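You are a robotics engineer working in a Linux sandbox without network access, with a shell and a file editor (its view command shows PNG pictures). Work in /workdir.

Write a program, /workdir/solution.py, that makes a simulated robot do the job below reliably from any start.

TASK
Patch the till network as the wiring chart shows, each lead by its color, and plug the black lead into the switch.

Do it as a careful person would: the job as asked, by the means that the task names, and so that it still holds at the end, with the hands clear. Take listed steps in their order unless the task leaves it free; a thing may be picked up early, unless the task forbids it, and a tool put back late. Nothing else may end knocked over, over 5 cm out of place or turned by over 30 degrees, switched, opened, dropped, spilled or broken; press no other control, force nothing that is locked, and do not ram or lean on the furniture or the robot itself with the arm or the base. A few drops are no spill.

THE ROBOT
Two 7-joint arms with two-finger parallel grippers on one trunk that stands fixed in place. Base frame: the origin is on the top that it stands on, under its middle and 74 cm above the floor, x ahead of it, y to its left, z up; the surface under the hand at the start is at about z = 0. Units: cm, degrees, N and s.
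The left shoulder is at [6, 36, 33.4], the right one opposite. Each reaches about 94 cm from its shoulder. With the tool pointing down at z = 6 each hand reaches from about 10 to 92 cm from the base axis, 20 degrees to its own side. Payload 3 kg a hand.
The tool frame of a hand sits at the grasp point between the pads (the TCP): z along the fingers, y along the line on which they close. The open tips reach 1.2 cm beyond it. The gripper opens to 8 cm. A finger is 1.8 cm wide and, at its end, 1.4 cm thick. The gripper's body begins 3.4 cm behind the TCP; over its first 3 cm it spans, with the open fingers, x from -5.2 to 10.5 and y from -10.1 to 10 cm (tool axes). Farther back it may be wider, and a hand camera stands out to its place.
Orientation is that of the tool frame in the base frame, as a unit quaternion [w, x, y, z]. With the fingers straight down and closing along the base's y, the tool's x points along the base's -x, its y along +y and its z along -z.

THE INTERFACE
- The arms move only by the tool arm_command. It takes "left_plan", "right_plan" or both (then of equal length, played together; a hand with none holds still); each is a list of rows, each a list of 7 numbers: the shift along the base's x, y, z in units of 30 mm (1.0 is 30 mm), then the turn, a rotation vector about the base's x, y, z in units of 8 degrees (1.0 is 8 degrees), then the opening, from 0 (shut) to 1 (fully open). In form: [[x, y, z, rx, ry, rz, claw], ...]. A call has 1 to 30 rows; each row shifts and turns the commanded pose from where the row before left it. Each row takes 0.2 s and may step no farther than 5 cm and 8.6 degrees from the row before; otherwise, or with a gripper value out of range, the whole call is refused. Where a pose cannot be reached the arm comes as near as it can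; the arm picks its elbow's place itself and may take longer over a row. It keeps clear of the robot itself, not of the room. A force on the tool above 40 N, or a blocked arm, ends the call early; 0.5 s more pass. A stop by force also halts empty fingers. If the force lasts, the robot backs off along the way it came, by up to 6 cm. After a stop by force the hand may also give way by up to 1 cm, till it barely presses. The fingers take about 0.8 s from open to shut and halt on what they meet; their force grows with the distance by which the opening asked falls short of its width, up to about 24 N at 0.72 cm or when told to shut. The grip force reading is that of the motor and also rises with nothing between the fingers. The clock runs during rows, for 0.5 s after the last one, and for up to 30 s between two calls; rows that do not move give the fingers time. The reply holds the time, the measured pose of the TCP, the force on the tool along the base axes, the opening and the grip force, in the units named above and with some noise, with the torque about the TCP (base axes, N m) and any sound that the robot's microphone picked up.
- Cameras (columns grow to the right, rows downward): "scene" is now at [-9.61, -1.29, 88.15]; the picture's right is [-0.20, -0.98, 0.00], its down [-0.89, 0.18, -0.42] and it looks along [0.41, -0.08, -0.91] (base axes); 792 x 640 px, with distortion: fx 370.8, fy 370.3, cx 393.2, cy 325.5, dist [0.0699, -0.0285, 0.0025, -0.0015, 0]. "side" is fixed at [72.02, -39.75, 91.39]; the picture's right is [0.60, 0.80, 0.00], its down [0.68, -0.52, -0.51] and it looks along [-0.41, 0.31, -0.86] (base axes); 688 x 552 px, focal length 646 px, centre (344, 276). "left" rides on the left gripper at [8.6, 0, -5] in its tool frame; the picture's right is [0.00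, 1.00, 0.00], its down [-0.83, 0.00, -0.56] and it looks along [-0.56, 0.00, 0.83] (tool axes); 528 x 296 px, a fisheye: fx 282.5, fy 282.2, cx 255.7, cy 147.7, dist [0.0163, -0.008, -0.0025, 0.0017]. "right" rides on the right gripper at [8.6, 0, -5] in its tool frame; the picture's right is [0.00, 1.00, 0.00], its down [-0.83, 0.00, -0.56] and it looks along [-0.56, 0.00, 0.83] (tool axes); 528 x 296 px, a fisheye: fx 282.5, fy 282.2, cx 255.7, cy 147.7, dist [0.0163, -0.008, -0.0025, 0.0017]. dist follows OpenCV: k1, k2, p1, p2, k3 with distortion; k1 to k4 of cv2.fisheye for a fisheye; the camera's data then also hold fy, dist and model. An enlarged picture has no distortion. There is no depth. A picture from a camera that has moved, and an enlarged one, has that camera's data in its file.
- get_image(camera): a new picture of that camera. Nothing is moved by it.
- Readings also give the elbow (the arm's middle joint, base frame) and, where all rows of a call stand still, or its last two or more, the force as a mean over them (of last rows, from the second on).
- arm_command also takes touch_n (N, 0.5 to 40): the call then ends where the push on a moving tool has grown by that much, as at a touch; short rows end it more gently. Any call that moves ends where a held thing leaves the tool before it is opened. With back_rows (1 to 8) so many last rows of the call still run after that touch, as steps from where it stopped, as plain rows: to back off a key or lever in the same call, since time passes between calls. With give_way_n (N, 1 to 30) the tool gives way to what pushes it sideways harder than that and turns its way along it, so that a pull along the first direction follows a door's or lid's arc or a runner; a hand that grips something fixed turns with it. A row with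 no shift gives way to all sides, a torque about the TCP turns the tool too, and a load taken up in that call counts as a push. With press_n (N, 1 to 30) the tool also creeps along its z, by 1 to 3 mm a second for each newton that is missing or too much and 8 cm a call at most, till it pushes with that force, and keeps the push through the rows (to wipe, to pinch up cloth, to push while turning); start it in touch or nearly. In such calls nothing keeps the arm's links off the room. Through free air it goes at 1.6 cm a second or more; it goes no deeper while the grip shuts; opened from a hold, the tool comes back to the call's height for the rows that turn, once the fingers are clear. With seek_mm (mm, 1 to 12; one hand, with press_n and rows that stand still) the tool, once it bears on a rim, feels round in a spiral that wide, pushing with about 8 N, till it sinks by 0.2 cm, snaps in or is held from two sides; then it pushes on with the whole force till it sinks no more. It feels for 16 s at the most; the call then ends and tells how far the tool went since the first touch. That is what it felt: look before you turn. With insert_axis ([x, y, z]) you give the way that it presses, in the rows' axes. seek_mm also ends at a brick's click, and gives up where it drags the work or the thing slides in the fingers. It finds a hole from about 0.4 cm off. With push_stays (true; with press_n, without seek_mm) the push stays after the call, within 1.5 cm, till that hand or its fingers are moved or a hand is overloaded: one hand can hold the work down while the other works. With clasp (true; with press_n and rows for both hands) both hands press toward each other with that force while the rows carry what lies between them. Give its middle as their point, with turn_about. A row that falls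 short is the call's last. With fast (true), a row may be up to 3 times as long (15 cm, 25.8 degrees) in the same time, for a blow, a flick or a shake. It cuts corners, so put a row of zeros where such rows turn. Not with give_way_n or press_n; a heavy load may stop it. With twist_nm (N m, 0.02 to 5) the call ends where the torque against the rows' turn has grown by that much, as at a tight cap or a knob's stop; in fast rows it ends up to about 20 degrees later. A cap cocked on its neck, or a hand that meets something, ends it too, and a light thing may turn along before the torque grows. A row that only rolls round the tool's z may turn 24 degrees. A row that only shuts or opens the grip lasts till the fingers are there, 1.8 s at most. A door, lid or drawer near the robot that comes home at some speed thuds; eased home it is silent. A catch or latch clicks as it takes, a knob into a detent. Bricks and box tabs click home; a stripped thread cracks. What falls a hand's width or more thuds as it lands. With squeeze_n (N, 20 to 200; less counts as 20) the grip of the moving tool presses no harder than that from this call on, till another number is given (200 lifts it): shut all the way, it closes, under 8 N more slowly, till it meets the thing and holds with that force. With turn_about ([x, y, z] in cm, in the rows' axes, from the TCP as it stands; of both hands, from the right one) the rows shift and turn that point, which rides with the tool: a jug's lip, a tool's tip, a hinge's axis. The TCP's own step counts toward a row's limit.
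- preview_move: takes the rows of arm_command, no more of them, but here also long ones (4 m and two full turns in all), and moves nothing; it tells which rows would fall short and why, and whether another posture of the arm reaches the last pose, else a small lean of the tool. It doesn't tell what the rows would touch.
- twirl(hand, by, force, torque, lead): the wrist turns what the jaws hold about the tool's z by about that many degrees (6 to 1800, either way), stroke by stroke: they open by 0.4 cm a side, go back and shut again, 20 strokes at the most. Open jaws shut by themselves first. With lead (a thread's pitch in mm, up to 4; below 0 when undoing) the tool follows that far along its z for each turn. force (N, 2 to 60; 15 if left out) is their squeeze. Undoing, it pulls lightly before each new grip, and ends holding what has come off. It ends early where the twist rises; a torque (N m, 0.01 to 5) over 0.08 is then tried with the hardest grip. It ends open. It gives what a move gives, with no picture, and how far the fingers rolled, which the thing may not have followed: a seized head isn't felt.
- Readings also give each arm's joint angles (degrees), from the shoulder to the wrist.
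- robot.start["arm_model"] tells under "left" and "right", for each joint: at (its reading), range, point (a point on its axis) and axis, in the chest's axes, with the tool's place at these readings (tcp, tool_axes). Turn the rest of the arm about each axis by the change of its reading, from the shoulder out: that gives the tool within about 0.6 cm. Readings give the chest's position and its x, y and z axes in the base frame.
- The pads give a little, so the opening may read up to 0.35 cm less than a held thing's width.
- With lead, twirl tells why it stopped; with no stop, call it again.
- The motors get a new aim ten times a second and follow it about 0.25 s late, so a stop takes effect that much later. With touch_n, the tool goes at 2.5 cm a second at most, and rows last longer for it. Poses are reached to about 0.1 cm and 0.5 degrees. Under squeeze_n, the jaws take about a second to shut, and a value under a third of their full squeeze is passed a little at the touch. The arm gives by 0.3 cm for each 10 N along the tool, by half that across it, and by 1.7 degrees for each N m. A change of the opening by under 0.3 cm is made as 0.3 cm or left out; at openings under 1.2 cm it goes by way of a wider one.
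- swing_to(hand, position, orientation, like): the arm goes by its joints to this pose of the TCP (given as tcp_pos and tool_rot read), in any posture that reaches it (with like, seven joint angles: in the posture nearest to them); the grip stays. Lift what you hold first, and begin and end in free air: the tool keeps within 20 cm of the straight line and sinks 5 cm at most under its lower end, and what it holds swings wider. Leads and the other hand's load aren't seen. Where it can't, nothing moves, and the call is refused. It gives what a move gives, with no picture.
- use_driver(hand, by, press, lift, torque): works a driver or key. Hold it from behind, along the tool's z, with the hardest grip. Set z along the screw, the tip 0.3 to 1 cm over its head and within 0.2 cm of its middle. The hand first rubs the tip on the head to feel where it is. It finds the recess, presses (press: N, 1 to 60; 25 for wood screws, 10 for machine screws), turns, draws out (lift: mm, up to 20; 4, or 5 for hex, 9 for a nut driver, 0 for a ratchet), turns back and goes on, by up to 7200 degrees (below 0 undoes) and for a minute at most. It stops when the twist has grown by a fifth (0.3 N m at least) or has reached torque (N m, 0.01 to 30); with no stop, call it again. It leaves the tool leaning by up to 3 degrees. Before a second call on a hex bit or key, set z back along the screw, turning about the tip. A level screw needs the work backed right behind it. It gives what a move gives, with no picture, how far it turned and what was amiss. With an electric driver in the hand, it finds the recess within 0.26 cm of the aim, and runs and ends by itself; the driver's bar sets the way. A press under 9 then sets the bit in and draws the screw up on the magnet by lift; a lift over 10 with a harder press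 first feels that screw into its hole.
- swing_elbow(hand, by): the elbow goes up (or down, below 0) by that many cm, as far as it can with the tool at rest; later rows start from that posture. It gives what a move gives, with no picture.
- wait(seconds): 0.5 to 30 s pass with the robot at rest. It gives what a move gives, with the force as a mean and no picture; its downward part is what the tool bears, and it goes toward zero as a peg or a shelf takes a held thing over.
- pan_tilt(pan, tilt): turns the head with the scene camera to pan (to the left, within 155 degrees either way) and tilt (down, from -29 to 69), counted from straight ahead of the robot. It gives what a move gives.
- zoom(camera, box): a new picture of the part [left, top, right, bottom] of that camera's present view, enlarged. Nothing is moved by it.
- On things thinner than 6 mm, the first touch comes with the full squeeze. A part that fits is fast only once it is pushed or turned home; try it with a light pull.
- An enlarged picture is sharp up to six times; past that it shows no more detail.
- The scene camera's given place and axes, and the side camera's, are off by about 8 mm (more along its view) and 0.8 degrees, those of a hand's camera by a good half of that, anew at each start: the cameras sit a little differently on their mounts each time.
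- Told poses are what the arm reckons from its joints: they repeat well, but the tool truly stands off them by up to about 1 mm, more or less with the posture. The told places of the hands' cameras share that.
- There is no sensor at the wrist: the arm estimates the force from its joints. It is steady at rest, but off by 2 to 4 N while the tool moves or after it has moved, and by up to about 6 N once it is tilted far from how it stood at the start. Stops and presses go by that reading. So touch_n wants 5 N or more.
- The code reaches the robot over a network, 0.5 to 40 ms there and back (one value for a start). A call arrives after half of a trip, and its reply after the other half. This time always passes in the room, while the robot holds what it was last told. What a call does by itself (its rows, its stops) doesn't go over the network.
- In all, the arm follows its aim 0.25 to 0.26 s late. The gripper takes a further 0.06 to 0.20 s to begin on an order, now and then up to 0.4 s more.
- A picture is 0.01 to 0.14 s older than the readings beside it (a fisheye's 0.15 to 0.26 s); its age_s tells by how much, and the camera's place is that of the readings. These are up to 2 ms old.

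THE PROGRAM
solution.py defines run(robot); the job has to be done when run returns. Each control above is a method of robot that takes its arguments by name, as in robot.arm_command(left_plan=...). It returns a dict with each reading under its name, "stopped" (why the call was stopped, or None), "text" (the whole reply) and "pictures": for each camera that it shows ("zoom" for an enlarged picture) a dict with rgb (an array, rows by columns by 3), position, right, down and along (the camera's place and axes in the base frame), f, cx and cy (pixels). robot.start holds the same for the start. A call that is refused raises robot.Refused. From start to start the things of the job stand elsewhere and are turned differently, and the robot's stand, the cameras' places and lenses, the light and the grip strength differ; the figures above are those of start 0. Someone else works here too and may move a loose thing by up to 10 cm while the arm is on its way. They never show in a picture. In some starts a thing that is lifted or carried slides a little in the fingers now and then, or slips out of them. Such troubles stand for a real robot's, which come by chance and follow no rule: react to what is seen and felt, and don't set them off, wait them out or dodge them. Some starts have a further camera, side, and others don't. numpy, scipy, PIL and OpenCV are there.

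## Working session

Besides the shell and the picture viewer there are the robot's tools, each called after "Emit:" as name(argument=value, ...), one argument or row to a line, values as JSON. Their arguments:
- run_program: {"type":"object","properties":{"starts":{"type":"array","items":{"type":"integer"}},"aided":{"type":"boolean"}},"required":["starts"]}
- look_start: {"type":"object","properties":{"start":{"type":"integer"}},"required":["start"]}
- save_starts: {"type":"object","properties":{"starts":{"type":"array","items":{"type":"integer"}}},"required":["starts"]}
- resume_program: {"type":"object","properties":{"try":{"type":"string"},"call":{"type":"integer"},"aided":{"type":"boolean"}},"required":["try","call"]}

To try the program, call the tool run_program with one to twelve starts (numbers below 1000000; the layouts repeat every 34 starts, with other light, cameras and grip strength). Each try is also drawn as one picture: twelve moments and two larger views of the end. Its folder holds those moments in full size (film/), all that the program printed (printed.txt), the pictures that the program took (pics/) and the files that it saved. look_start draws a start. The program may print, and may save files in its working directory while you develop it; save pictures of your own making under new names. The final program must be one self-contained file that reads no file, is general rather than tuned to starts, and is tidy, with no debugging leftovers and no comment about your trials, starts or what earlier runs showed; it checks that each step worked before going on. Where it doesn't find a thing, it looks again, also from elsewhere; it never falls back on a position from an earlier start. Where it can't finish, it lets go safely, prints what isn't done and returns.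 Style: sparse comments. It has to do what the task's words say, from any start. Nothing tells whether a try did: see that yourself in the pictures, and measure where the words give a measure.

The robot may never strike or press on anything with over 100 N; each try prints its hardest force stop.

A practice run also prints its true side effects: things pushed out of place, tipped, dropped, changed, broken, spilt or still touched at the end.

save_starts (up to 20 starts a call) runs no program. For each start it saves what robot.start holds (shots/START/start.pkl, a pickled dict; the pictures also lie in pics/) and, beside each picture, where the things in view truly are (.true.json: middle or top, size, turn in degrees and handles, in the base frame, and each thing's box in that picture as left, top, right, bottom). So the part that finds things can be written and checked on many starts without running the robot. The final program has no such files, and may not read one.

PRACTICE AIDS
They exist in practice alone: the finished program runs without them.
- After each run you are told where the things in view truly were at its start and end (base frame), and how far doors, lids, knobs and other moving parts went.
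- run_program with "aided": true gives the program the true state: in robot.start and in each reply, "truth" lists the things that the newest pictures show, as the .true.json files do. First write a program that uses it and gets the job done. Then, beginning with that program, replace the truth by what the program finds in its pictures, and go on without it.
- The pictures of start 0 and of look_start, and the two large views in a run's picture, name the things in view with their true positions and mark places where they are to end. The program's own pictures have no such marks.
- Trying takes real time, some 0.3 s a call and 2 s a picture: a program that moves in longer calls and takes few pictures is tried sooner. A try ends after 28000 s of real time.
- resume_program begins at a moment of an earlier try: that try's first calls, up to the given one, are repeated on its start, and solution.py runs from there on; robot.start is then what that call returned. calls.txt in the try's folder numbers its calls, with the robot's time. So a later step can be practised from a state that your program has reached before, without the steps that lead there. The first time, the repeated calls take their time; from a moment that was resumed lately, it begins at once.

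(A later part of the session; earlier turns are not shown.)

```bash
cd /workdir; cat solution.py; cat tmp/mont2.py; cat tmp/tile.py; cat tmp/tri.py; cat tmp/geo.py
```

```text
import numpy as np, cv2, pickle, time
from scipy.spatial.transform import Rotation as Rot

def quat(q): return Rot.from_quat([q[1],q[2],q[3],q[0]])
DOWN=Rot.from_quat([0,1,0,0])
def down(yaw=0,pitch=0,roll=0):
    return Rot.from_euler('ZYX',[yaw,-pitch,roll],degrees=True)*DOWN
def uv(a): return np.array([np.cos(np.radians(a)),np.sin(np.radians(a)),0])
class B:
    def __init__(s,robot):
        s.r=robot; s.last=robot.start; s.log=[]; s.cmd={h:s.pose(h) for h in ('left','right')}; s.w={h:(1.0 if s.last[h+'_gripper_width']>7 else 0.0) for h in ('left','right')}
    def pose(s,h): return np.array(s.last[h+'_tcp_pos'],float),quat(s.last[h+'_tool_rot'])
    def call(s,name,**k):
        r=getattr(s.r,name)(**k)
        if 'left_tcp_pos' in r: s.last=r
        s.log.append((name,k,r))
        return r
    def show(s,r,h,tag=''): print(len(s.log),tag,r[h+'_tcp_pos'],'F',r[h+'_contact_force'],'T',r[h+'_torque'],'w',r[h+'_gripper_width'],r[h+'_grasp_force'],r['stopped'],r['time_s'],[l for l in r['text'].split('\n') if not l.startswith(('left_','right_','chest','head','time','left joints','right joints'))])
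    def go(s,h,p,R=None,w=None,step=4.0,rest=0,**k):
        p0,R0=s.cmd[h]
        if R is None: R=R0
        if w is not None: s.w[h]=w
        p=np.array(p,float)
        d=p-p0; rv=(R*R0.inv()).as_rotvec(degrees=True)
        n=int(max(1,np.ceil(np.linalg.norm(d)/step),np.ceil(np.linalg.norm(rv)/8)))
        rows=[[*(d/n/3),*(rv/n/8),s.w[h]] for _ in range(n)]+[[0]*6+[s.w[h]]]*rest
        rows=[[float(x) for x in r] for r in rows]
        for i in range(0,len(rows),30):
            r=s.call('arm_command',**{h+'_plan':rows[i:i+30]},**k)
        p1,R1=s.pose(h)
        s.cmd[h]=(p,R) if not r['stopped'] and np.linalg.norm(p1-p)<1 and not k.get('press_n') else (p1,R1)
        s.show(r,h,f"go {h} err {np.round(p1-p,2)} {np.round((R1*R.inv()).as_rotvec(degrees=True),1)} q {np.round(r[h+'_joint angles']).astype(int)}")
        return r
    def by(s,h,d,**k): return s.go(h,s.cmd[h][0]+d,**k)
    def zoom(s,h,cx=256,cy=148,n=264):
        return s.call('zoom',camera=h,box=[cx-n/2,cy-2,cx+n/2,cy+2])
    def truth(s,r):
        t=r['truth']; t=t['things'] if isinstance(t,dict) else t
        t=[x for x in t if 'plug' in x['name']]
        print('  truth',[(x['name'][0],x['centre'],x['yaw'],x['tilt'],x['foot_top_z']) for x in t]); return t
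    def save(s):
        pickle.dump(s.log,open('log.pkl','wb'))
def run(robot):
    b=B(robot); t=time.time()
    try: work(b)
    finally: b.save(); print('real',time.time()-t)
def work(b):
    b.call('pan_tilt',pan=0,tilt=62)
    park={'left':([35,58,38],down(30)),'right':([35,-58,38],down(-30))}
    for h in park: b.go(h,*park[h])
    def look(): return b.truth(b.call('zoom',camera='scene',box=[230,230,570,450]))
    def get(col,side):
        t=[x for x in look() if x['name'].startswith(col)]
        t=max(t,key=lambda x:side*x['centre'][1])
        return np.array(t['centre']),(t['yaw']+90+180)%360-180
    def home(h):
        b.go(h,[38,0,30],down(0)); b.go(h,*park[h])
    def job(h,col,side,port):
        c,yaw=get(col,side)
        R=down(yaw); g=c-0.75*uv(yaw); g[2]=1.35
        b.go(h,[38,0,30],down(yaw/2),w=0.4)
        b.go(h,g+[0,0,8],R)
        b.go(h,g,R,step=2,touch_n=14)
        b.by(h,[0,0,0],w=0)
        b.by(h,[0,0,4],step=2)
        t=np.array(port)+[-2.65,0,0.7]
        b.go(h,t+[-4,0,2],down(0),step=2)
        b.go(h,t+[-0.6,0,0],down(0),step=1,rest=2)
        b.zoom(h,256,250,130)
        b.by(h,[1.0,0,0],rest=2,step=0.3)
        for i in range(8):
            r=b.by(h,[0.3,0,0],rest=2)
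            if r[h+'_contact_force'][0]<-28 or r['stopped'] or 'snap' in r['text']: break
        b.go(h,b.pose(h)[0])
        b.by(h,[0,0,0],w=0.4)
        b.by(h,[0,0,7])
        home(h)
    # tilted pinch of the green right plug
    h='left'; c,yaw=get('green',-1); g=c-0.65*uv(yaw); g[2]=1.9; R=down(yaw,0,13)
    print('tool y',R.apply([0,1,0]),'z',R.apply([0,0,1]))
    g-=R.apply([0,0,1])*[1,1,0]*0.9
    b.go(h,[38,0,30],down(yaw/2),w=0.33)
    b.go(h,g-R.apply([0,0,7]),R); b.go(h,g,R,touch_n=14,step=2); b.zoom(h,256,240,150)
    b.by(h,[0,0,0],w=0); b.truth(b.zoom(h,256,240,150)); b.by(h,[0,0,3],step=1); b.truth(b.zoom(h,256,240,150))
    b.by(h,[-15,3,0],step=2); b.by(h,[0,0,-2.9],step=1); b.by(h,[0,0,0],w=0.4); b.by(h,[0,0,8]); b.truth(b.zoom(h,256,150,200))
    # cable pinch of the red lead
    g=np.array([29.0,-17.5,1.3]); R=down(-80)
    b.go(h,g+[0,0,7],R,w=0.3); b.zoom(h,256,150,200); b.go(h,g,R,touch_n=14,step=2); b.zoom(h,256,240,150)
    b.by(h,[0,0,0],w=0); b.zoom(h,256,240,150); b.by(h,[0,0,3],step=1); b.truth(b.zoom(h,256,240,250))
    b.go(h,g+[2,2,3],down(-60),step=2); b.by(h,[0,0,-2.9],step=1); b.truth(b.zoom(h,256,240,250)); b.by(h,[0,0,0],w=0.4); b.by(h,[0,0,8]); b.truth(b.zoom(h,256,150,200))
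    home(h)
    # press and drag of the red left plug
    h='right'; c,yaw=get('red',1); g=c-0.65*uv(yaw); g[2]=2.6
    b.go(h,[38,0,30],down(0),w=0); b.go(h,g+[0,0,4],down(0,4)); b.go(h,g+[0,0,-0.25],touch_n=14,step=1,rest=2); b.zoom(h,256,220,150)
    b.by(h,[-3,0,0],step=0.5,rest=2); b.truth(b.zoom(h,256,220,150)); b.by(h,[-4,0,0],step=0.5,rest=2); b.by(h,[0,0,6]); b.truth(b.zoom(h,256,170,150))
    home(h)
    job('right','yellow',1,[39.43,17.1,3.4])
    job('left','yellow',-1,[39.47,-15.71,3.35])
    look()
import pickle, numpy as np, cv2, json, sys
ims=[]
def proj(p,X):
    R=np.array([p['right'],p['down'],p['along']]); c=(X-p['position'])@R.T
    x=c[...,0]/c[...,2]; y=c[...,1]/c[...,2]; r2=x*x+y*y
    k1,k2,p1,p2,k3=p['dist']
    d=1+k1*r2+k2*r2*r2+k3*r2**3
    xd=x*d+2*p1*x*y+p2*(r2+2*x*x); yd=y*d+p1*(r2+2*y*y)+2*p2*x*y
    return np.stack([p['f']*xd+p['cx'],p['fy']*yd+p['cy']],-1)
for s in range(34):
    st=pickle.load(open(f'shots/{s}/start.pkl','rb'))
    t=json.load(open(f'shots/{s}/pics/000_scene.true.json'))
    p=st['pictures']['scene']
    xs=np.arange(85,5,-0.25); ys=np.arange(60,-60,-0.25)
    X=np.stack(np.broadcast_arrays(xs[:,None],ys[None,:],0.),-1)
    uv=proj(p,X).astype(np.float32)
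    im=cv2.remap(p['rgb'],uv[...,0],uv[...,1],cv2.INTER_CUBIC)
    cv2.putText(im,str(s),(10,30),0,1,(255,0,0),2)
    ims.append(im)
    print(s,' '.join(f"{x['name'][0]}({x['centre'][0]:.0f},{x['centre'][1]:.0f},{x['centre'][2]},{x['yaw']:.0f},{x['tilt']})" for x in t['things'] if 'plug' in x['name']))
for k in range(0,34,12):
    g=ims[k:k+12]
    while len(g)<12: g.append(np.zeros_like(ims[0]))
    cv2.imwrite(f'tmp/o{k//12}.png',np.vstack([np.hstack(g[:4]),np.hstack(g[4:8]),np.hstack(g[8:])])[...,::-1])
import sys, cv2, numpy as np
# usage: tile.py out cols cellw files...
out=sys.argv[1]; cols=int(sys.argv[2]); w=int(sys.argv[3]); ims=[]
for f in sys.argv[4:]:
    im=cv2.imread(f); im=cv2.resize(im,(w,int(im.shape[0]*w/im.shape[1])),interpolation=cv2.INTER_AREA if w<im.shape[1] else cv2.INTER_CUBIC)
    cv2.putText(im,f.split('/')[-1][:-4],(4,16),0,0.5,(0,0,255),1); ims.append(im)
rows=[]
for i in range(0,len(ims),cols):
    g=ims[i:i+cols]; h=max(x.shape[0] for x in g)
    r=np.zeros((h,w*cols,3),np.uint8)
    for j,x in enumerate(g): r[:x.shape[0],j*w:(j+1)*w]=x
    rows.append(r)
cv2.imwrite(out,np.vstack(rows))
import json, numpy as np
def cam(f):
    j=json.load(open(f)); return j
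def ray(j,u,v):
    d=np.array(j['right'])*(u-j['cx'])/j['f']+np.array(j['down'])*(v-j['cy'])/j['f']+np.array(j['along'])
    return np.array(j['position']),d/np.linalg.norm(d)
def tri(obs):
    A=0;b=0
    for j,u,v in obs:
        o,d=ray(j,u,v); M=np.eye(3)-np.outer(d,d); A=A+M; b=b+M@o
    X=np.linalg.solve(A,b)
    return np.round(X,2)
def plane(j,u,v,ax,val):
    o,d=ray(j,u,v); return np.round(o+d*(val-o[ax])/d[ax],2)
if __name__=='__main__':
    P='runs/003_start0/pics/'
    a=cam(P+'008_zoom.json'); b=cam(P+'012_zoom.json'); c=cam(P+'016_zoom.json'); d=cam(P+'019_zoom.json'); s=cam(P+'002_zoom.json')
    for n,(p,q) in dict(spare=((79,559-296),(605-528,564-296)),cam=((196,559-296),(724-528,564-296)),pr=((312,559-296),(843-528,564-296)),till=((427,559-296),(962-528,564-296))).items():
        print(n,tri([(a,*p),(b,*q)]))
    print('p4',tri([(c,1138-1056,565-296),(d,1349-1056,1093-824)]),'p3',tri([(c,1251-1056,565-296),(d,1461-1056,1092-824)]))
    X=tri([(c,1138-1056,565-296),(d,1349-1056,1093-824)])[0]
    for n,(u,v) in dict(top=(1300,627),bot=(1300,520),board=(1300,494),p1=(1478,563),p2=(1365,564),p3=(1251,565)).items(): print(n,plane(c,u-1056,v-296,0,X))
    print('pw',plane(d,1191-1056,1095-824,0,X))
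import sys; sys.path.insert(0,'tmp')
from ba import *
import json
P='runs/003_start0/pics/'
def pic(f):
    j=json.load(open(f+'.json')); j={k:(np.array(v) if isinstance(v,list) else v) for k,v in j.items()}; j['rgb']=cv2.imread(f+'.png')[...,::-1]; return j
a,b=pic(P+'002_zoom'),pic(P+'003_zoom')
Y=-np.array([0,4.4,8.8,13.2,24.4,28.6,32.8,37,42.8])
obs=[(a,0,975-792,391),(a,1,1078-792,371),(a,2,1180-792,351),(a,3,1281-792,331),(a,4,1536-792,280),(b,4,121,1016-639),(b,5,200,1000-639),(b,6,277,985-639),(b,7,354,969-639),(b,8,460,948-639)]
O=np.array([39.43,17.08,0])
def res(e): return np.r_[np.concatenate([(proj(p,O+[0,Y[k],3.4],e)-[u,v])/1.0 for p,k,u,v in obs]),e[:3]/0.6,e[3:]/0.5]
e=least_squares(res,np.zeros(6)).x; print(e,np.round(res(e),1))
def pl(p,u,v,z):
    R,t=camRt(p,e); d=R@[(u-p['cx'])/p['f'],(v-p['cy'])/p['f'],1]; return np.round(t+d*(z-t[2])/d[2]-O,2)
for n,p,u,v,z in [('o fl',a,889-792,372,6),('o fr',a,1348-792,282,6),('o bl',a,877-792,197,6),('o br',a,1307-792,117,6),('brd fl',a,856-792,438,1.2),('brd bl',a,836-792,228,1.2),('s fl',b,66,997-639,6),('s fr',b,514,909-639,6),('s bl',b,38,858-639,6),('s br',b,471,779-639,6),('brd fr',b,721,918-639,1.2),('brd br',b,660,764-639,1.2),('sup fl',b,578,922-639,1.2),('sup fr',b,664,907-639,1.2),('exit',b,626,908-639,2.6),('chart',b,513,761-639,0.3)]: print(n,pl(p,u,v,z))
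# mast from several side pictures
ims=[]
for s in (0,3,7,8,12,20):
    st=pickle.load(open(f'shots/{s}/start.pkl','rb')); p=st['pictures']['side']; im=p['rgb'].copy()
    for z in (0,5,10,15,20,30):
        th=np.linspace(0,2*np.pi,40)
        for c,r in (((0,0),5),((6,36),10),((6,-36),10)):
            if r==10 and z not in (0,15): continue
            uv=proj(p,np.stack([c[0]+r*np.cos(th),c[1]+r*np.sin(th),th*0+z],1))
            cv2.polylines(im,[uv.astype(np.int32)],True,(255,0,0),1)
    print(s,p['position']); ims.append(cv2.resize(im,(620,498)))
cv2.imwrite('tmp/a.png',np.vstack([np.hstack(ims[:3]),np.hstack(ims[3:])])[...,::-1])
```

View /workdir/start0/pics/000_scene.png

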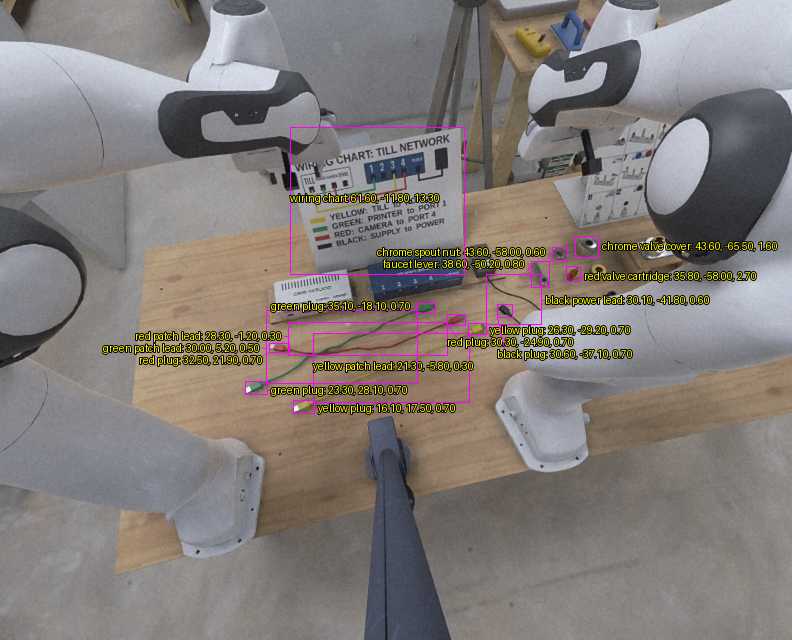

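View /workdir/tmp/o0.png

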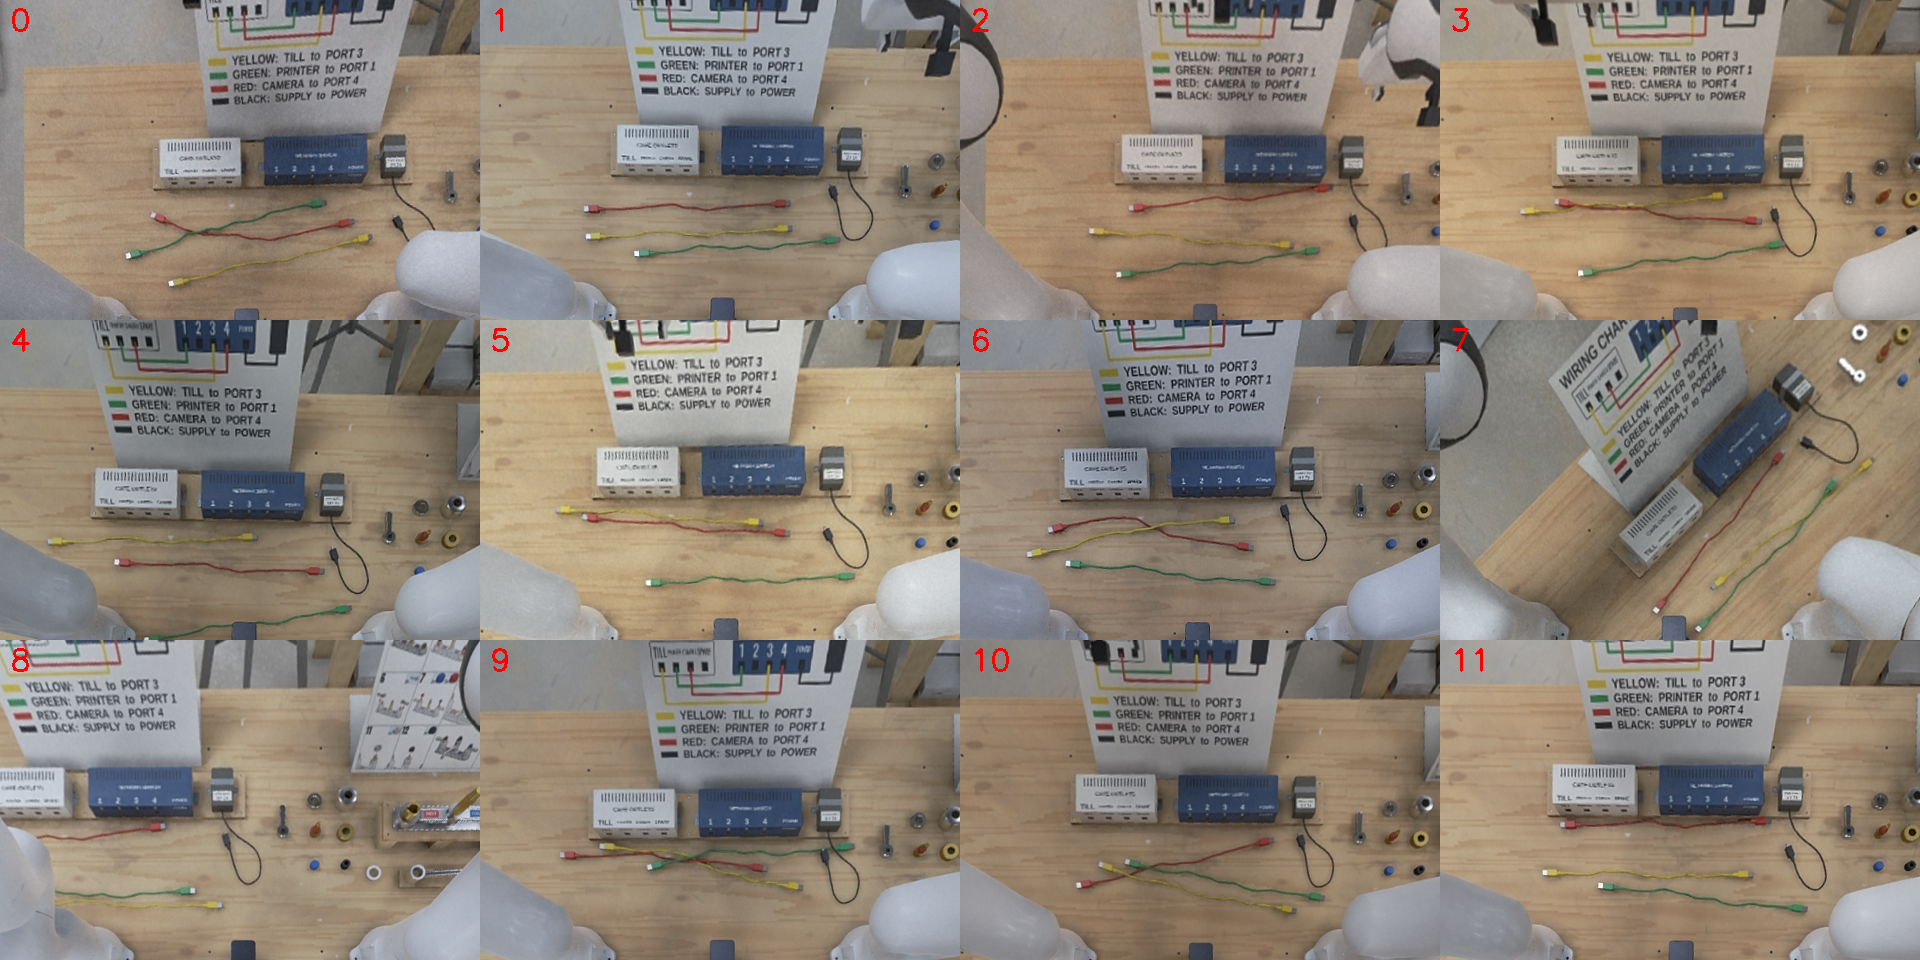

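```bash
cd /workdir; ls runs/007_start0 runs/007_start0/pics runs/007_start0/film; cat runs/007_start0/printed.txt | cut -c1-330 | tail -90
```

```text
runs/007_start0:
calls.txt
film
film.png
log.pkl
pics
printed.txt
solution.py

runs/007_start0/film:
00_0s.png
01_11s.png
02_23s.png
03_36s.png
04_49s.png
05_63s.png
06_69s.png
07_81s.png
08_95s.png
09_107s.png
10_120s.png
11_132s.png

runs/007_start0/pics:
000_left.json
000_left.png
000_right.json
000_right.png
000_scene.json
000_scene.png
000_side.json
000_side.png
005_zoom.json
005_zoom.png
011_zoom.json
011_zoom.png
013_zoom.json
013_zoom.png
015_zoom.json
015_zoom.png
021_zoom.json
021_zoom.png
023_zoom.json
023_zoom.png
026_zoom.json
026_zoom.png
028_zoom.json
028_zoom.png
030_zoom.json
030_zoom.png
033_zoom.json
033_zoom.png
037_zoom.json
037_zoom.png
041_zoom.json
041_zoom.png
046_zoom.json
046_zoom.png
048_zoom.json
048_zoom.png
052_zoom.json
052_zoom.png
056_zoom.json
056_zoom.png
066_zoom.json
066_zoom.png
081_zoom.json
081_zoom.png
091_zoom.json
091_zoom.png
109_zoom.json
109_zoom.png
2 go left err [ 0.13 -0.05 -0.04] [ 0.2  0.1 -0.1] q [ -5 -39 -27 144 -18  73   9] [35.13, 57.95, 37.96] F [0.7, -1.1, 0.0] T [0.29, 0.13, -0.16] w 8.0 0.1 None 5.3 []
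3 go right err [-0.02  0.02  0.02] [ 0.1 -0.3 -0.2] q [-30 -35  -6 145  -4  70  -4] [34.98, -57.98, 38.02] F [-0.5, 1.2, -0.6] T [-0.1, -0.06, 0.01] w 8.0 0.1 None 7.0 []
  truth [('y', [16.1, 17.5, 0.7], 12.0, 90, [0.0, 1.4]), ('y', [26.3, -29.2, 0.7], -168.0, 90, [0.0, 1.4]), ('g', [23.3, 28.1, 0.7], 14.0, 90, [0.0, 1.4]), ('g', [35.1, -18.1, 0.7], -174.0, 90, [0.0, 1.4]), ('r', [32.5, 21.9, 0.7], -24.0, 90, [0.0, 1.4]), ('r', [30.3, -24.9, 0.7], -169.0, 90, [0.0, 1.4]), ('b', [30.6, -37.1, 0.7
tool y [0.96903236 0.10184941 0.22495105] z [ 0.22371875  0.02351379 -0.97437006]
5 go left err [ 0.09 -0.01 -0.02] [ 0.2  0.2 -0.1] q [ 38  -9  10 134   2  56   5] [38.09, -0.01, 29.98] F [-0.5, -0.5, 0.7] T [0.23, 0.17, -0.01] w 2.67 0.0 None 11.4 []
6 go left err [-0.01 -0.    0.05] [ 0.2 -0.2 -0. ] q [ 54  30  10 117 -33  33   7] [33.25, -17.64, 8.77] F [-1.7, 0.9, 0.2] T [-0.14, -0.04, -0.06] w 2.67 0.0 None 13.5 []
7 go left err [ 0.01 -0.06 -0.01] [ 0.1 -0.1 -0. ] q [ 55  40   6 113 -38  27  10] [34.84, -17.53, 1.89] F [-0.7, -0.1, 0.5] T [0.1, 0.0, 0.0] w 2.67 0.0 None 17.6 []
9 go left err [ 0.11 -0.09  0.12] [ 0.  -0.3  0.1] q [ 55  40   7 113 -37  27  10] [34.94, -17.56, 2.02] F [0.1, 0.3, 2.0] T [0.1, 0.1, -0.05] w 1.47 23.6 None 18.6 []
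  truth [('y', [16.1, 17.5, 0.7], 12.0, 90, [0.0, 1.4]), ('y', [26.3, -29.2, 0.7], -168.0, 90, [0.0, 1.4]), ('g', [23.3, 28.1, 0.7], 14.0, 90, [0.0, 1.4]), ('g', [35.2, -18.1, 0.8], -174.0, 90, [0.0, 1.5]), ('r', [32.5, 21.9, 0.7], -24.0, 90, [0.0, 1.4]), ('r', [30.3, -24.9, 0.7], -169.0, 90, [0.0, 1.4]), ('b', [30.6, -37.1, 0.7
11 go left err [ 0.02 -0.09  0.  ] [ 0.  -0.1  0.1] q [ 54  36   8 114 -36  30   8] [34.85, -17.56, 4.9] F [-0.2, -0.6, -1.7] T [0.07, 0.06, -0.19] w 1.46 24.3 None 20.0 []
  truth [('y', [16.1, 17.5, 0.7], 12.0, 90, [0.0, 1.4]), ('y', [26.3, -29.2, 0.7], -168.0, 90, [0.0, 1.4]), ('g', [23.3, 28.0, 0.7], 15.0, 90, [0.0, 1.4]), ('g', [35.2, -18.1, 3.6], -174.0, 90, [2.9, 4.4]), ('r', [32.5, 21.9, 0.7], -24.0, 90, [0.0, 1.4]), ('r', [30.3, -24.9, 0.7], -169.0, 90, [0.0, 1.4]), ('b', [30.6, -37.1, 0.7
13 go left err [-0.02 -0.06  0.06] [-0.  -0.2 -0. ] q [ 66  27   9 130 -40  27  26] [19.81, -14.53, 4.96] F [0.3, -0.7, -0.1] T [0.17, 0.21, 0.03] w 1.46 24.3 None 22.2 []
14 go left err [ 0.05 -0.05  0.05] [ 0.1 -0.1 -0. ] q [ 67  31   7 128 -44  24  29] [19.88, -14.52, 2.05] F [-0.4, -0.2, -0.8] T [0.04, 0.05, 0.03] w 1.46 23.7 None 23.3 []
15 go left err [ 0.05 -0.05  0.04] [ 0.1 -0.1 -0. ] q [ 67  31   7 128 -44  24  29] [19.88, -14.52, 2.04] F [-0.3, -0.2, -0.6] T [0.04, 0.05, 0.02] w 3.17 0.0 None 24.4 []
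16 go left err [ 0.05  0.   -0.06] [ 0.1 -0.1 -0. ] q [ 62  20  13 132 -35  31  21] [19.88, -14.47, 9.94] F [-0.9, -1.5, -0.7] T [0.3, 0.07, -0.1] w 3.17 0.0 None 25.4 []
  truth [('y', [16.1, 17.5, 0.7], 12.0, 90, [0.0, 1.4]), ('y', [26.3, -29.2, 0.7], -168.0, 90, [0.0, 1.4]), ('g', [23.1, 30.4, 0.7], 21.0, 90, [0.0, 1.4]), ('g', [20.1, -15.1, 0.7], -179.0, 90, [0.0, 1.4]), ('r', [32.5, 21.9, 0.7], -24.0, 90, [0.0, 1.4]), ('r', [30.3, -24.9, 0.7], -169.0, 90, [0.0, 1.4]), ('b', [30.6, -37.1, 0.7
18 go left err [ 0.09 -0.01 -0.05] [0.2 0.  0.1] q [ 47  30  19 119 -17  33  -1] [29.09, -17.51, 8.25] F [-1.7, -0.5, 0.4] T [0.07, 0.05, -0.07] w 2.37 0.0 None 26.6 []
20 go left err [ 0.01 -0.05 -0.04] [ 0.  -0.3  0.1] q [ 50  39  15 117 -22  27   2] [29.01, -17.55, 1.26] F [-0.5, 0.6, 6.4] T [0.34, 0.21, 0.0] w 2.35 0.0 None 29.9 []
22 go left err [ 0.   -0.05 -0.04] [ 0.  -0.2  0.1] q [ 50  39  15 117 -22  27   2] [29.0, -17.55, 1.26] F [-0.3, -2.0, 1.8] T [0.31, 0.12, 0.02] w 0.43 23.8 None 31.1 []
24 go left err [-0.02 -0.03 -0.02] [ 0.2 -0.1  0.1] q [ 49  35  17 118 -20  29   1] [28.98, -17.53, 4.28] F [-1.0, -1.3, -0.6] T [0.17, 0.01, -0.21] w 0.43 24.2 None 32.3 []
  truth [('y', [16.1, 17.5, 0.7], 12.0, 90, [0.0, 1.4]), ('y', [26.3, -29.2, 0.7], -168.0, 90, [0.0, 1.4]), ('g', [23.1, 30.4, 0.7], 21.0, 90, [0.0, 1.4]), ('g', [20.1, -15.1, 0.7], -179.0, 90, [0.0, 1.4]), ('r', [32.4, 21.8, 0.7], -23.0, 90, [0.0, 1.4]), ('r', [30.3, -24.7, 2.1], -168.0, 73, [0.8, 3.4]), ('b', [30.6, -37.1, 0.7
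26 go left err [ 0.08 -0.05  0.02] [-0.1 -0.1 -0. ] q [ 50  33  13 120 -16  28  15] [31.08, -15.55, 4.32] F [-0.7, -0.2, -1.1] T [0.18, -0.07, -0.16] w 0.43 23.3 None 33.5 []
27 go left err [ 0.31 -0.18  0.83] [ 0.2 -2.8  0.7] q [ 54  36   9 120 -19  25  19] [31.31, -15.68, 2.23] F [-1.0, 4.3, 17.4] T [0.58, -1.26, 0.41] w 0.43 24.5 None 34.6 []
  truth [('y', [16.1, 17.5, 0.7], 12.0, 90, [0.0, 1.4]), ('y', [26.3, -29.2, 0.7], -168.0, 90, [0.0, 1.4]), ('g', [23.1, 30.4, 0.7], 21.0, 90, [0.0, 1.4]), ('g', [20.1, -15.1, 0.7], -179.0, 90, [0.0, 1.4]), ('r', [32.5, 22.7, 0.7], -24.0, 90, [0.0, 1.4]), ('r', [35.0, -22.1, 0.8], -150.0, 81, [-0.2, 1.8]), ('b', [30.6, -37.1, 0.
29 go left err [ 0.32 -0.16  0.81] [ 0.3 -2.8  0.5] q [ 54  36   9 120 -19  25  19] [31.32, -15.66, 2.21] F [0.1, 4.1, 18.0] T [0.61, -1.13, 0.21] w 3.23 0.0 None 35.8 []
30 go left err [ 0.07  0.02 -0.05] [ 0.1 -0.3  0.1] q [ 48  27  15 122 -13  33  13] [31.07, -15.48, 9.35] F [0.3, 0.0, -0.6] T [0.13, -0.07, -0.22] w 3.23 0.1 None 36.7 []
  truth [('y', [16.1, 17.5, 0.7], 12.0, 90, [0.0, 1.4]), ('y', [26.3, -29.2, 0.7], -168.0, 90, [0.0, 1.4]), ('g', [23.1, 30.4, 0.7], 21.0, 90, [0.0, 1.4]), ('g', [20.1, -15.1, 0.7], -179.0, 90, [0.0, 1.4]), ('r', [32.5, 22.7, 0.7], -24.0, 90, [0.0, 1.4]), ('r', [35.0, -22.2, 0.7], -149.0, 90, [0.0, 1.4]), ('b', [30.6, -37.1, 0.7
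32 go left err [ 0.1  -0.    0.05] [-0.1  0.2 -0.2] q [ 39  -9   9 134   2  55  47] [38.1, -0.0, 30.05] F [-1.1, -0.9, -0.3] T [0.2, 0.03, -0.33] w 3.23 0.1 None 38.9 []
33 go left err [ 0.01  0.01 -0.08] [-0.1 -0.1  0. ] q [  5 -44 -35 144 -24  75  15] [35.01, 58.01, 37.92] F [-0.5, -1.2, -0.6] T [0.26, 0.07, -0.09] w 3.23 0.0 None 42.5 []
  truth [('y', [16.1, 17.5, 0.7], 12.0, 90, [0.0, 1.4]), ('y', [26.3, -29.2, 0.7], -168.0, 90, [0.0, 1.4]), ('g', [23.1, 30.4, 0.7], 21.0, 90, [0.0, 1.4]), ('g', [20.1, -15.1, 0.7], -179.0, 90, [0.0, 1.4]), ('r', [32.5, 22.7, 0.7], -24.0, 90, [0.0, 1.4]), ('r', [35.0, -22.2, 0.7], -149.0, 90, [0.0, 1.4]), ('b', [30.6, -37.1, 0.7
35 go right err [-0.05  0.1   0.07] [-0.5  0.1 -0.1] q [ -5 -14  52 133  13  57  39] [37.95, 0.1, 30.07] F [-1.1, -0.1, -0.4] T [0.02, -0.23, -0.08] w 0.0 18.8 None 46.0 []
36 go right err [-0.03  0.1   0.  ] [ 0.1  0.3 -0.2] q [ 32  45  37 105 -44  43  94] [32.21, 22.21, 6.6] F [-1.0, 2.0, 0.5] T [-0.28, -0.11, -0.11] w 0.0 19.0 None 48.5 []
37 go right err [-0.03  0.09  0.34] [-0.1 -0.1 -0.2] q [ 35  49  33 103 -47  40  96] [32.21, 22.2, 2.69] F [-0.5, -2.6, 7.5] T [-0.2, 0.2, 0.14] w 0.0 18.7 None 51.2 []
39 go right err [0.19 0.12 0.37] [ 0.  -0.2 -0.2] q [ 35  48  34 106 -48  40 100] [29.43, 22.23, 2.72] F [3.1, 1.7, 5.7] T [-0.27, -0.05, -0.08] w 0.0 19.1 None 53.3 []
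  truth [('y', [16.1, 17.5, 0.7], 12.0, 90, [0.0, 1.4]), ('y', [26.3, -29.2, 0.7], -168.0, 90, [0.0, 1.4]), ('g', [23.3, 31.3, 0.7], 13.0, 90, [0.0, 1.4]), ('g', [20.1, -15.2, 0.7], 180.0, 89, [0.0, 1.4]), ('r', [29.8, 22.8, 0.8], -24.0, 92, [0.0, 1.6]), ('r', [35.0, -22.4, 0.7], -149.0, 90, [0.0, 1.4]), ('b', [30.6, -37.1, 0.7]
41 go right err [0.2  0.15 0.37] [ 0.  -0.2 -0.2] q [ 38  47  34 109 -49  39 104] [25.44, 22.26, 2.72] F [3.6, -0.1, 6.7] T [0.03, 0.08, 0.0] w 0.0 19.1 None 55.9 []
42 go right err [0.01 0.05 0.05] [ 0.  -0.1 -0.2] q [ 35  40  39 112 -43  42 101] [25.25, 22.16, 8.4] F [-1.5, 1.1, -1.9] T [-0.25, -0.17, -0.12] w 0.0 18.6 None 56.9 []
  truth [('y', [16.1, 17.5, 0.7], 12.0, 90, [0.0, 1.4]), ('y', [26.3, -29.2, 0.7], -168.0, 90, [0.0, 1.4]), ('g', [23.5, 32.4, 0.7], -6.0, 90, [0.0, 1.4]), ('g', [20.0, -15.3, 0.7], 178.0, 89, [0.0, 1.4]), ('r', [25.6, 22.9, 0.7], -17.0, 90, [0.0, 1.4]), ('r', [35.0, -22.4, 0.7], -152.0, 90, [0.0, 1.4]), ('b', [30.6, -37.1, 0.7]
44 go right err [-0.06  0.08  0.12] [ 0.3 -0.1  0.1] q [ -7 -16  53 134  15  56  37] [37.94, 0.08, 30.12] F [-0.1, 1.7, 0.2] T [-0.13, 0.03, -0.04] w 0.0 18.5 None 59.2 []
45 go right err [-0.01  0.02  0.03] [ 0.1 -0.1 -0. ] q [-32 -35  -4 145  -2  70  -5] [34.99, -57.98, 38.03] F [-1.0, 1.0, -0.3] T [-0.15, 0.08, -0.08] w 0.0 18.4 None 62.8 []
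  truth [('y', [16.1, 17.5, 0.7], 12.0, 90, [0.0, 1.4]), ('y', [26.3, -29.2, 0.7], -168.0, 90, [0.0, 1.4]), ('g', [23.5, 32.4, 0.7], -6.0, 90, [0.0, 1.4]), ('g', [20.0, -15.3, 0.7], 178.0, 89, [0.0, 1.4]), ('r', [25.6, 22.9, 0.7], -17.0, 90, [0.0, 1.4]), ('r', [35.0, -22.4, 0.7], -152.0, 90, [0.0, 1.4]), ('b', [30.6, -37.1, 0.7]
47 go right err [-0.04  0.02  0.16] [-0.2  0.1  0. ] q [  9 -12  39 134   9  56  -9] [37.96, 0.02, 30.16] F [0.5, 0.0, -0.4] T [0.03, 0.03, -0.04] w 3.2 0.1 None 66.4 []
48 go right err [-0.02  0.    0.06] [-0. -0.  0.] q [ 37  29  40 128 -34  34   0] [16.24, 16.77, 9.41] F [0.5, -0.9, -0.2] T [0.01, 0.18, -0.04] w 3.2 0.1 None 68.7 []
49 go right err [-0.08 -0.01  0.14] [ 0.2  0.  -0.1] q [ 44  39  31 124 -45  28   8] [16.18, 16.76, 1.49] F [-0.5, 0.2, 0.2] T [-0.1, 0.03, -0.03] w 3.2 0.1 None 72.5 []
50 go right err [-0.08 -0.02  0.14] [ 0.2  0.  -0.1] q [ 44  39  31 124 -45  28   8] [16.18, 16.75, 1.49] F [-0.6, 0.4, 0.2] T [-0.11, 0.03, -0.04] w 1.42 24.0 None 73.6 []
51 go right err [0.01 0.04 0.11] [-0.  -0.  -0.1] q [ 40  34  36 126 -40  31   4] [16.27, 16.81, 5.46] F [-1.4, 1.2, -0.9] T [-0.07, -0.21, -0.02] w 1.42 24.2 None 74.5 []
52 go right err [-0.02  0.06  0.11] [-0.1  0.1  0. ] q [ 47  34  16 116 -16  32  74] [32.76, 17.16, 6.21] F [-0.4, 0.1, 0.0] T [-0.16, -0.02, -0.12] w 1.42 24.3 None 77.7 []
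53 go right err [-0.07  0.04  0.16] [-0.1  0.1  0.2] q [ 46  38  14 112 -17  32  71] [36.11, 17.14, 4.26] F [-0.4, 1.3, -0.2] T [-0.18, 0.03, -0.02] w 1.42 23.9 None 79.4 []
55 go right err [-0.14  0.03  0.09] [-0.1  0.2  0.2] q [ 45  39  14 111 -17  33  70] [37.04, 17.13, 4.19] F [-3.3, 0.0, 0.1] T [-0.16, 0.08, -0.1] w 1.42 23.8 None 81.2 []
56 go right err [-0.28  0.03  0.1 ] [-0.3  0.2  0.1] q [ 45  39  14 110 -16  33  70] [37.2, 17.13, 4.2] F [-7.0, -3.0, -0.2] T [-0.06, 0.02, -0.07] w 1.42 23.9 None 82.3 []
57 go right err [-0.3   0.04  0.1 ] [-0.3  0.2  0.1] q [ 45  39  14 110 -16  33  70] [37.48, 17.14, 4.2] F [-8.4, -3.4, -0.4] T [-0.1, -0.02, -0.08] w 1.42 24.1 None 83.5 []
58 go right err [-0.54  0.04  0.11] [-0.3  0.3  0.2] q [ 45  39  14 110 -16  33  70] [37.54, 17.14, 4.21] F [-12.8, -4.5, 1.3] T [-0.15, -0.04, -0.12] w 1.42 23.9 None 84.6 []
59 go right err [-0.55  0.02  0.09] [-0.3  0.3  0.3] q [ 44  39  14 110 -16  34  69] [37.83, 17.12, 4.19] F [-13.2, -2.2, 0.5] T [-0.1, 0.01, -0.01] w 1.42 24.1 None 85.7 []
60 go right err [-0.55  0.03  0.09] [-0.2  0.3  0.3] q [ 44  40  14 109 -16  34  69] [38.13, 17.13, 4.19] F [-13.3, -2.1, 0.4] T [-0.05, 0.02, -0.09] w 1.42 24.5 None 86.9 ['heard: snap']
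61 go right err [0. 0. 0.] [-0.2  0.3  0.1] q [ 44  40  14 109 -16  34  69] [38.13, 17.13, 4.19] F [-0.9, -1.0, -5.1] T [-0.07, 0.06, -0.05] w 1.42 24.2 None 87.6 []
62 go right err [-0.05  0.07  0.2 ] [-0.2 -0.2  0.1] q [ 45  39  14 109 -17  33  70] [38.08, 17.2, 4.39] F [-0.7, -0.4, -1.9] T [-0.04, 0.02, -0.1] w 3.23 0.1 None 88.6 []
63 go right err [-0.06  0.03  0.13] [-0.3 -0.2  0. ] q [ 41  31  18 111 -15  40  69] [38.07, 17.16, 11.32] F [0.1, 0.9, -1.2] T [-0.11, 0.02, -0.04] w 3.23 0.0 None 89.5 []
64 go right err [-0.03  0.02  0.19] [ 0.  -0.3  0.1] q [ 29 -10  19 134   4  55  46] [37.97, 0.02, 30.19] F [-1.0, 1.8, -2.1] T [-0.16, -0.05, -0.08] w 3.23 0.1 None 91.4 []
65 go right err [-0.05  0.03  0.13] [ 0.2 -0.1 -0. ] q [ -4 -40 -27 144 -18  73   9] [34.95, -57.97, 38.13] F [-0.6, 1.4, -0.2] T [-0.12, -0.09, -0.21] w 3.23 0.0 None 95.0 []
  truth [('y', [38.9, 17.1, 3.4], -90.0, 90, [2.7, 4.1]), ('y', [24.7, -21.9, 0.7], -170.0, 90, [0.0, 1.4]), ('g', [23.2, 33.6, 0.7], -5.0, 90, [0.0, 1.4]), ('g', [21.2, -14.0, 0.7], 166.0, 86, [-0.1, 1.6]), ('r', [25.5, 23.0, 0.7], -15.0, 90, [0.0, 1.4]), ('r', [35.0, -22.4, 0.7], -152.0, 90, [0.0, 1.4]), ('b', [30.6, -37.1, 0.
67 go left err [ 0.06  0.01 -0.03] [-0.2  0.2 -0.2] q [ 50  -9  -2 134   0  55   8] [38.06, 0.01, 29.97] F [0.3, 0.6, 0.4] T [0.04, 0.15, -0.12] w 3.23 0.0 None 98.7 []
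68 go left err [ 0.12 -0.06  0.09] [-0.   0.2 -0. ] q [ 64  30   8 116  -7  35  -4] [24.69, -21.22, 9.44] F [-1.3, 0.7, 0.2] T [0.09, 0.06, -0.14] w 3.23 0.0 None 101.2 []
69 go left err [0.12 0.   0.07] [-0.   0.2 -0. ] q [ 65  40   6 113  -9  28  -2] [24.69, -21.16, 1.42] F [-0.2, -1.0, 0.3] T [0.22, 0.08, 0.03] w 3.23 0.1 None 105.0 []
70 go left err [0.12 0.01 0.07] [-0.   0.2 -0. ] q [ 65  40   6 113  -9  28  -2] [24.69, -21.15, 1.42] F [-0.3, -1.1, 0.4] T [0.22, 0.08, 0.02] w 1.46 24.2 None 106.1 []
71 go left err [0.11 0.05 0.05] [-0.   0.2 -0. ] q [ 64  34   8 115  -8  31  -3] [24.68, -21.11, 5.4] F [0.0, -0.8, 0.2] T [0.26, 0.19, -0.14] w 0.0 17.5 stopped in row 2 (left hand): the held thing left the tool; the commanded pose is now the measured one 107.2 ['stopped in row 2 (left hand): the held thing left the tool; the c
72 go left err [-0.04 -0.01 -0.03] [0.  0.2 0.2] q [ 71  32  -8 119   8  30  57] [32.78, -15.72, 6.02] F [-0.6, -0.7, 0.6] T [0.23, 0.06, -0.16] w 0.0 17.5 None 110.0 []
73 go left err [-0.04  0.   -0.02] [0.  0.1 0. ] q [ 67  36  -7 115   9  30  54] [36.18, -15.71, 4.03] F [0.1, 0.2, 0.4] T [-0.07, 0.11, -0.06] w 0.0 17.5 None 111.7 []
75 go left err [-0.04  0.    0.03] [0.  0.1 0. ] q [ 66  36  -7 114   9  30  53] [37.18, -15.71, 4.08] F [-0.5, 0.3, -0.4] T [0.1, -0.08, -0.17] w 0.0 17.8 None 113.5 []
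76 go left err [-0.03  0.01 -0.01] [0.  0.1 0. ] q [ 66  37  -7 113   9  30  53] [37.49, -15.7, 4.04] F [-0.8, 0.5, -0.7] T [-0.05, 0.03, -0.04] w 0.0 18.0 None 114.7 []
77 go left err [-0.04  0.04 -0.03] [0.  0.1 0. ] q [ 66  37  -7 113   9  30  52] [37.78, -15.67, 4.02] F [-2.0, 0.6, -0.3] T [-0.05, -0.11, 0.0] w 0.0 17.8 None 115.8 []
78 go left err [ 0.01  0.01 -0.02] [0.  0.1 0. ] q [ 66  37  -7 113   9  31  52] [38.13, -15.7, 4.03] F [-2.2, 0.7, 0.0] T [-0.07, 0.01, -0.1] w 0.0 17.3 None 116.9 []
79 go left err [-0.04  0.    0.  ] [0.  0.1 0. ] q [ 65  37  -7 112   9  31  52] [38.38, -15.71, 4.05] F [-2.2, 0.3, -0.5] T [0.13, 0.08, -0.08] w 0.0 17.3 None 118.1 []
80 go left err [-0.27 -0.01  0.  ] [ 0.   0.  -0.1] q [ 66  37  -7 112   9  31  52] [38.45, -15.72, 4.05] F [-7.3, 1.5, 0.8] T [0.1, -0.02, -0.1] w 0.0 17.4 None 119.2 []
81 go left err [-0.56 -0.01  0.  ] [ 0.  -0.1 -0.1] q [ 66  37  -8 112   9  31  52] [38.46, -15.72, 4.05] F [-14.1, 4.1, 2.4] T [0.04, -0.16, -0.05] w 0.0 18.0 None 120.3 []
82 go left err [-0.86 -0.01 -0.01] [ 0.1 -0.3 -0.1] q [ 66  37  -8 112   8  31  52] [38.46, -15.72, 4.04] F [-21.7, 6.3, 4.4] T [0.04, -0.34, 0.01] w 0.0 17.4 None 121.5 []
83 go left err [-1.15 -0.01 -0.01] [ 0.1 -0.5 -0.1] q [ 66  37  -8 112   8  31  52] [38.47, -15.72, 4.04] F [-29.3, 8.7, 6.3] T [-0.03, -0.51, 0.07] w 0.0 17.5 None 122.6 []
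84 go left err [0. 0. 0.] [0. 0. 0.] q [ 66  37  -8 112   8  31  52] [38.47, -15.72, 4.04] F [-29.2, 8.6, 6.4] T [0.01, -0.51, 0.07] w 0.0 17.5 None 123.4 []
85 go left err [0.01 0.01 0.01] [-0.1 -0.3  0.1] q [ 66  37  -8 112   8  30  53] [38.48, -15.71, 4.05] F [-1.8, -0.1, 0.0] T [0.16, 0.0, -0.16] w 3.2 0.0 None 125.3 []
86 go left err [1.08 0.04 0.02] [-0.2  0.2  0.1] q [ 66  30  -9 113   7  38  53] [39.55, -15.68, 11.06] F [-0.4, -0.8, -1.5] T [0.36, 0.09, -0.13] w 3.2 0.2 None 126.3 []
87 go left err [ 0.07  0.   -0.02] [ 0.1  0.  -0.1] q [ 61  -9 -13 134  -2  55  50] [38.07, 0.0, 29.98] F [-0.2, -1.5, -0.6] T [0.29, 0.14, -0.14] w 3.2 0.0 None 128.2 []
88 go left err [ 0.01  0.01 -0.04] [-0.1  0.2 -0.1] q [ 22 -54 -46 142 -35  83  26] [35.01, 58.01, 37.96] F [-1.0, -0.9, 0.0] T [0.33, -0.07, -0.1] w 3.2 0.1 None 131.8 []
  truth [('y', [38.9, 17.1, 3.4], -90.0, 90, [2.7, 4.1]), ('y', [24.7, -22.0, 0.7], -173.0, 90, [0.0, 1.4]), ('g', [23.2, 33.5, 0.7], -5.0, 90, [0.0, 1.4]), ('g', [21.6, -14.0, 0.7], 166.0, 86, [-0.1, 1.6]), ('r', [25.5, 23.0, 0.7], -14.0, 90, [0.0, 1.4]), ('r', [35.0, -22.4, 0.7], -152.0, 90, [0.0, 1.4]), ('b', [30.6, -37.1, 0.
real 149.26631236076355
```

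```bash
cd /workdir; P=runs/007_start0/pics; python3 tmp/tile.py tmp/a.png 4 480 $P/011_zoom.png $P/015_zoom.png $P/021_zoom.png $P/023_zoom.png $P/030_zoom.png $P/037_zoom.png $P/052_zoom.png $P/066_zoom.png $P/056_zoom.png $P/081_zoom.png $P/109_zoom.png $P/091_zoom.png; ls runs/006_start0/pics runs/005_start0/pics | tr '\n' ' '
```

```text
runs/005_start0/pics: 000_left.json 000_left.png 000_right.json 000_right.png 000_scene.json 000_scene.png 000_side.json 000_side.png 025_zoom.json 025_zoom.png  runs/006_start0/pics: 000_left.json 000_left.png 000_right.json 000_right.png 000_scene.json 000_scene.png 000_side.json 000_side.png 005_zoom.json 005_zoom.png 010_zoom.json 010_zoom.png 013_zoom.json 013_zoom.png 015_zoom.json 015_zoom.png 017_zoom.json 017_zoom.png 018_zoom.json 018_zoom.png 021_zoom.json 021_zoom.png 022_side.json 022_side.png 035_zoom.json 035_zoom.png 040_zoom.json 040_zoom.png 044_zoom.json 044_zoom.png 049_zoom.json 049_zoom.png 052_zoom.json 052_zoom.png 054_zoom.json 054_zoom.png 056_zoom.json 056_zoom.png 057_zoom.json 057_zoom.png 060_zoom.json 060_zoom.png 061_side.json 061_side.png 074_zoom.json 074_zoom.png 079_zoom.json 079_zoom.png 083_zoom.json 083_zoom.png 
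```

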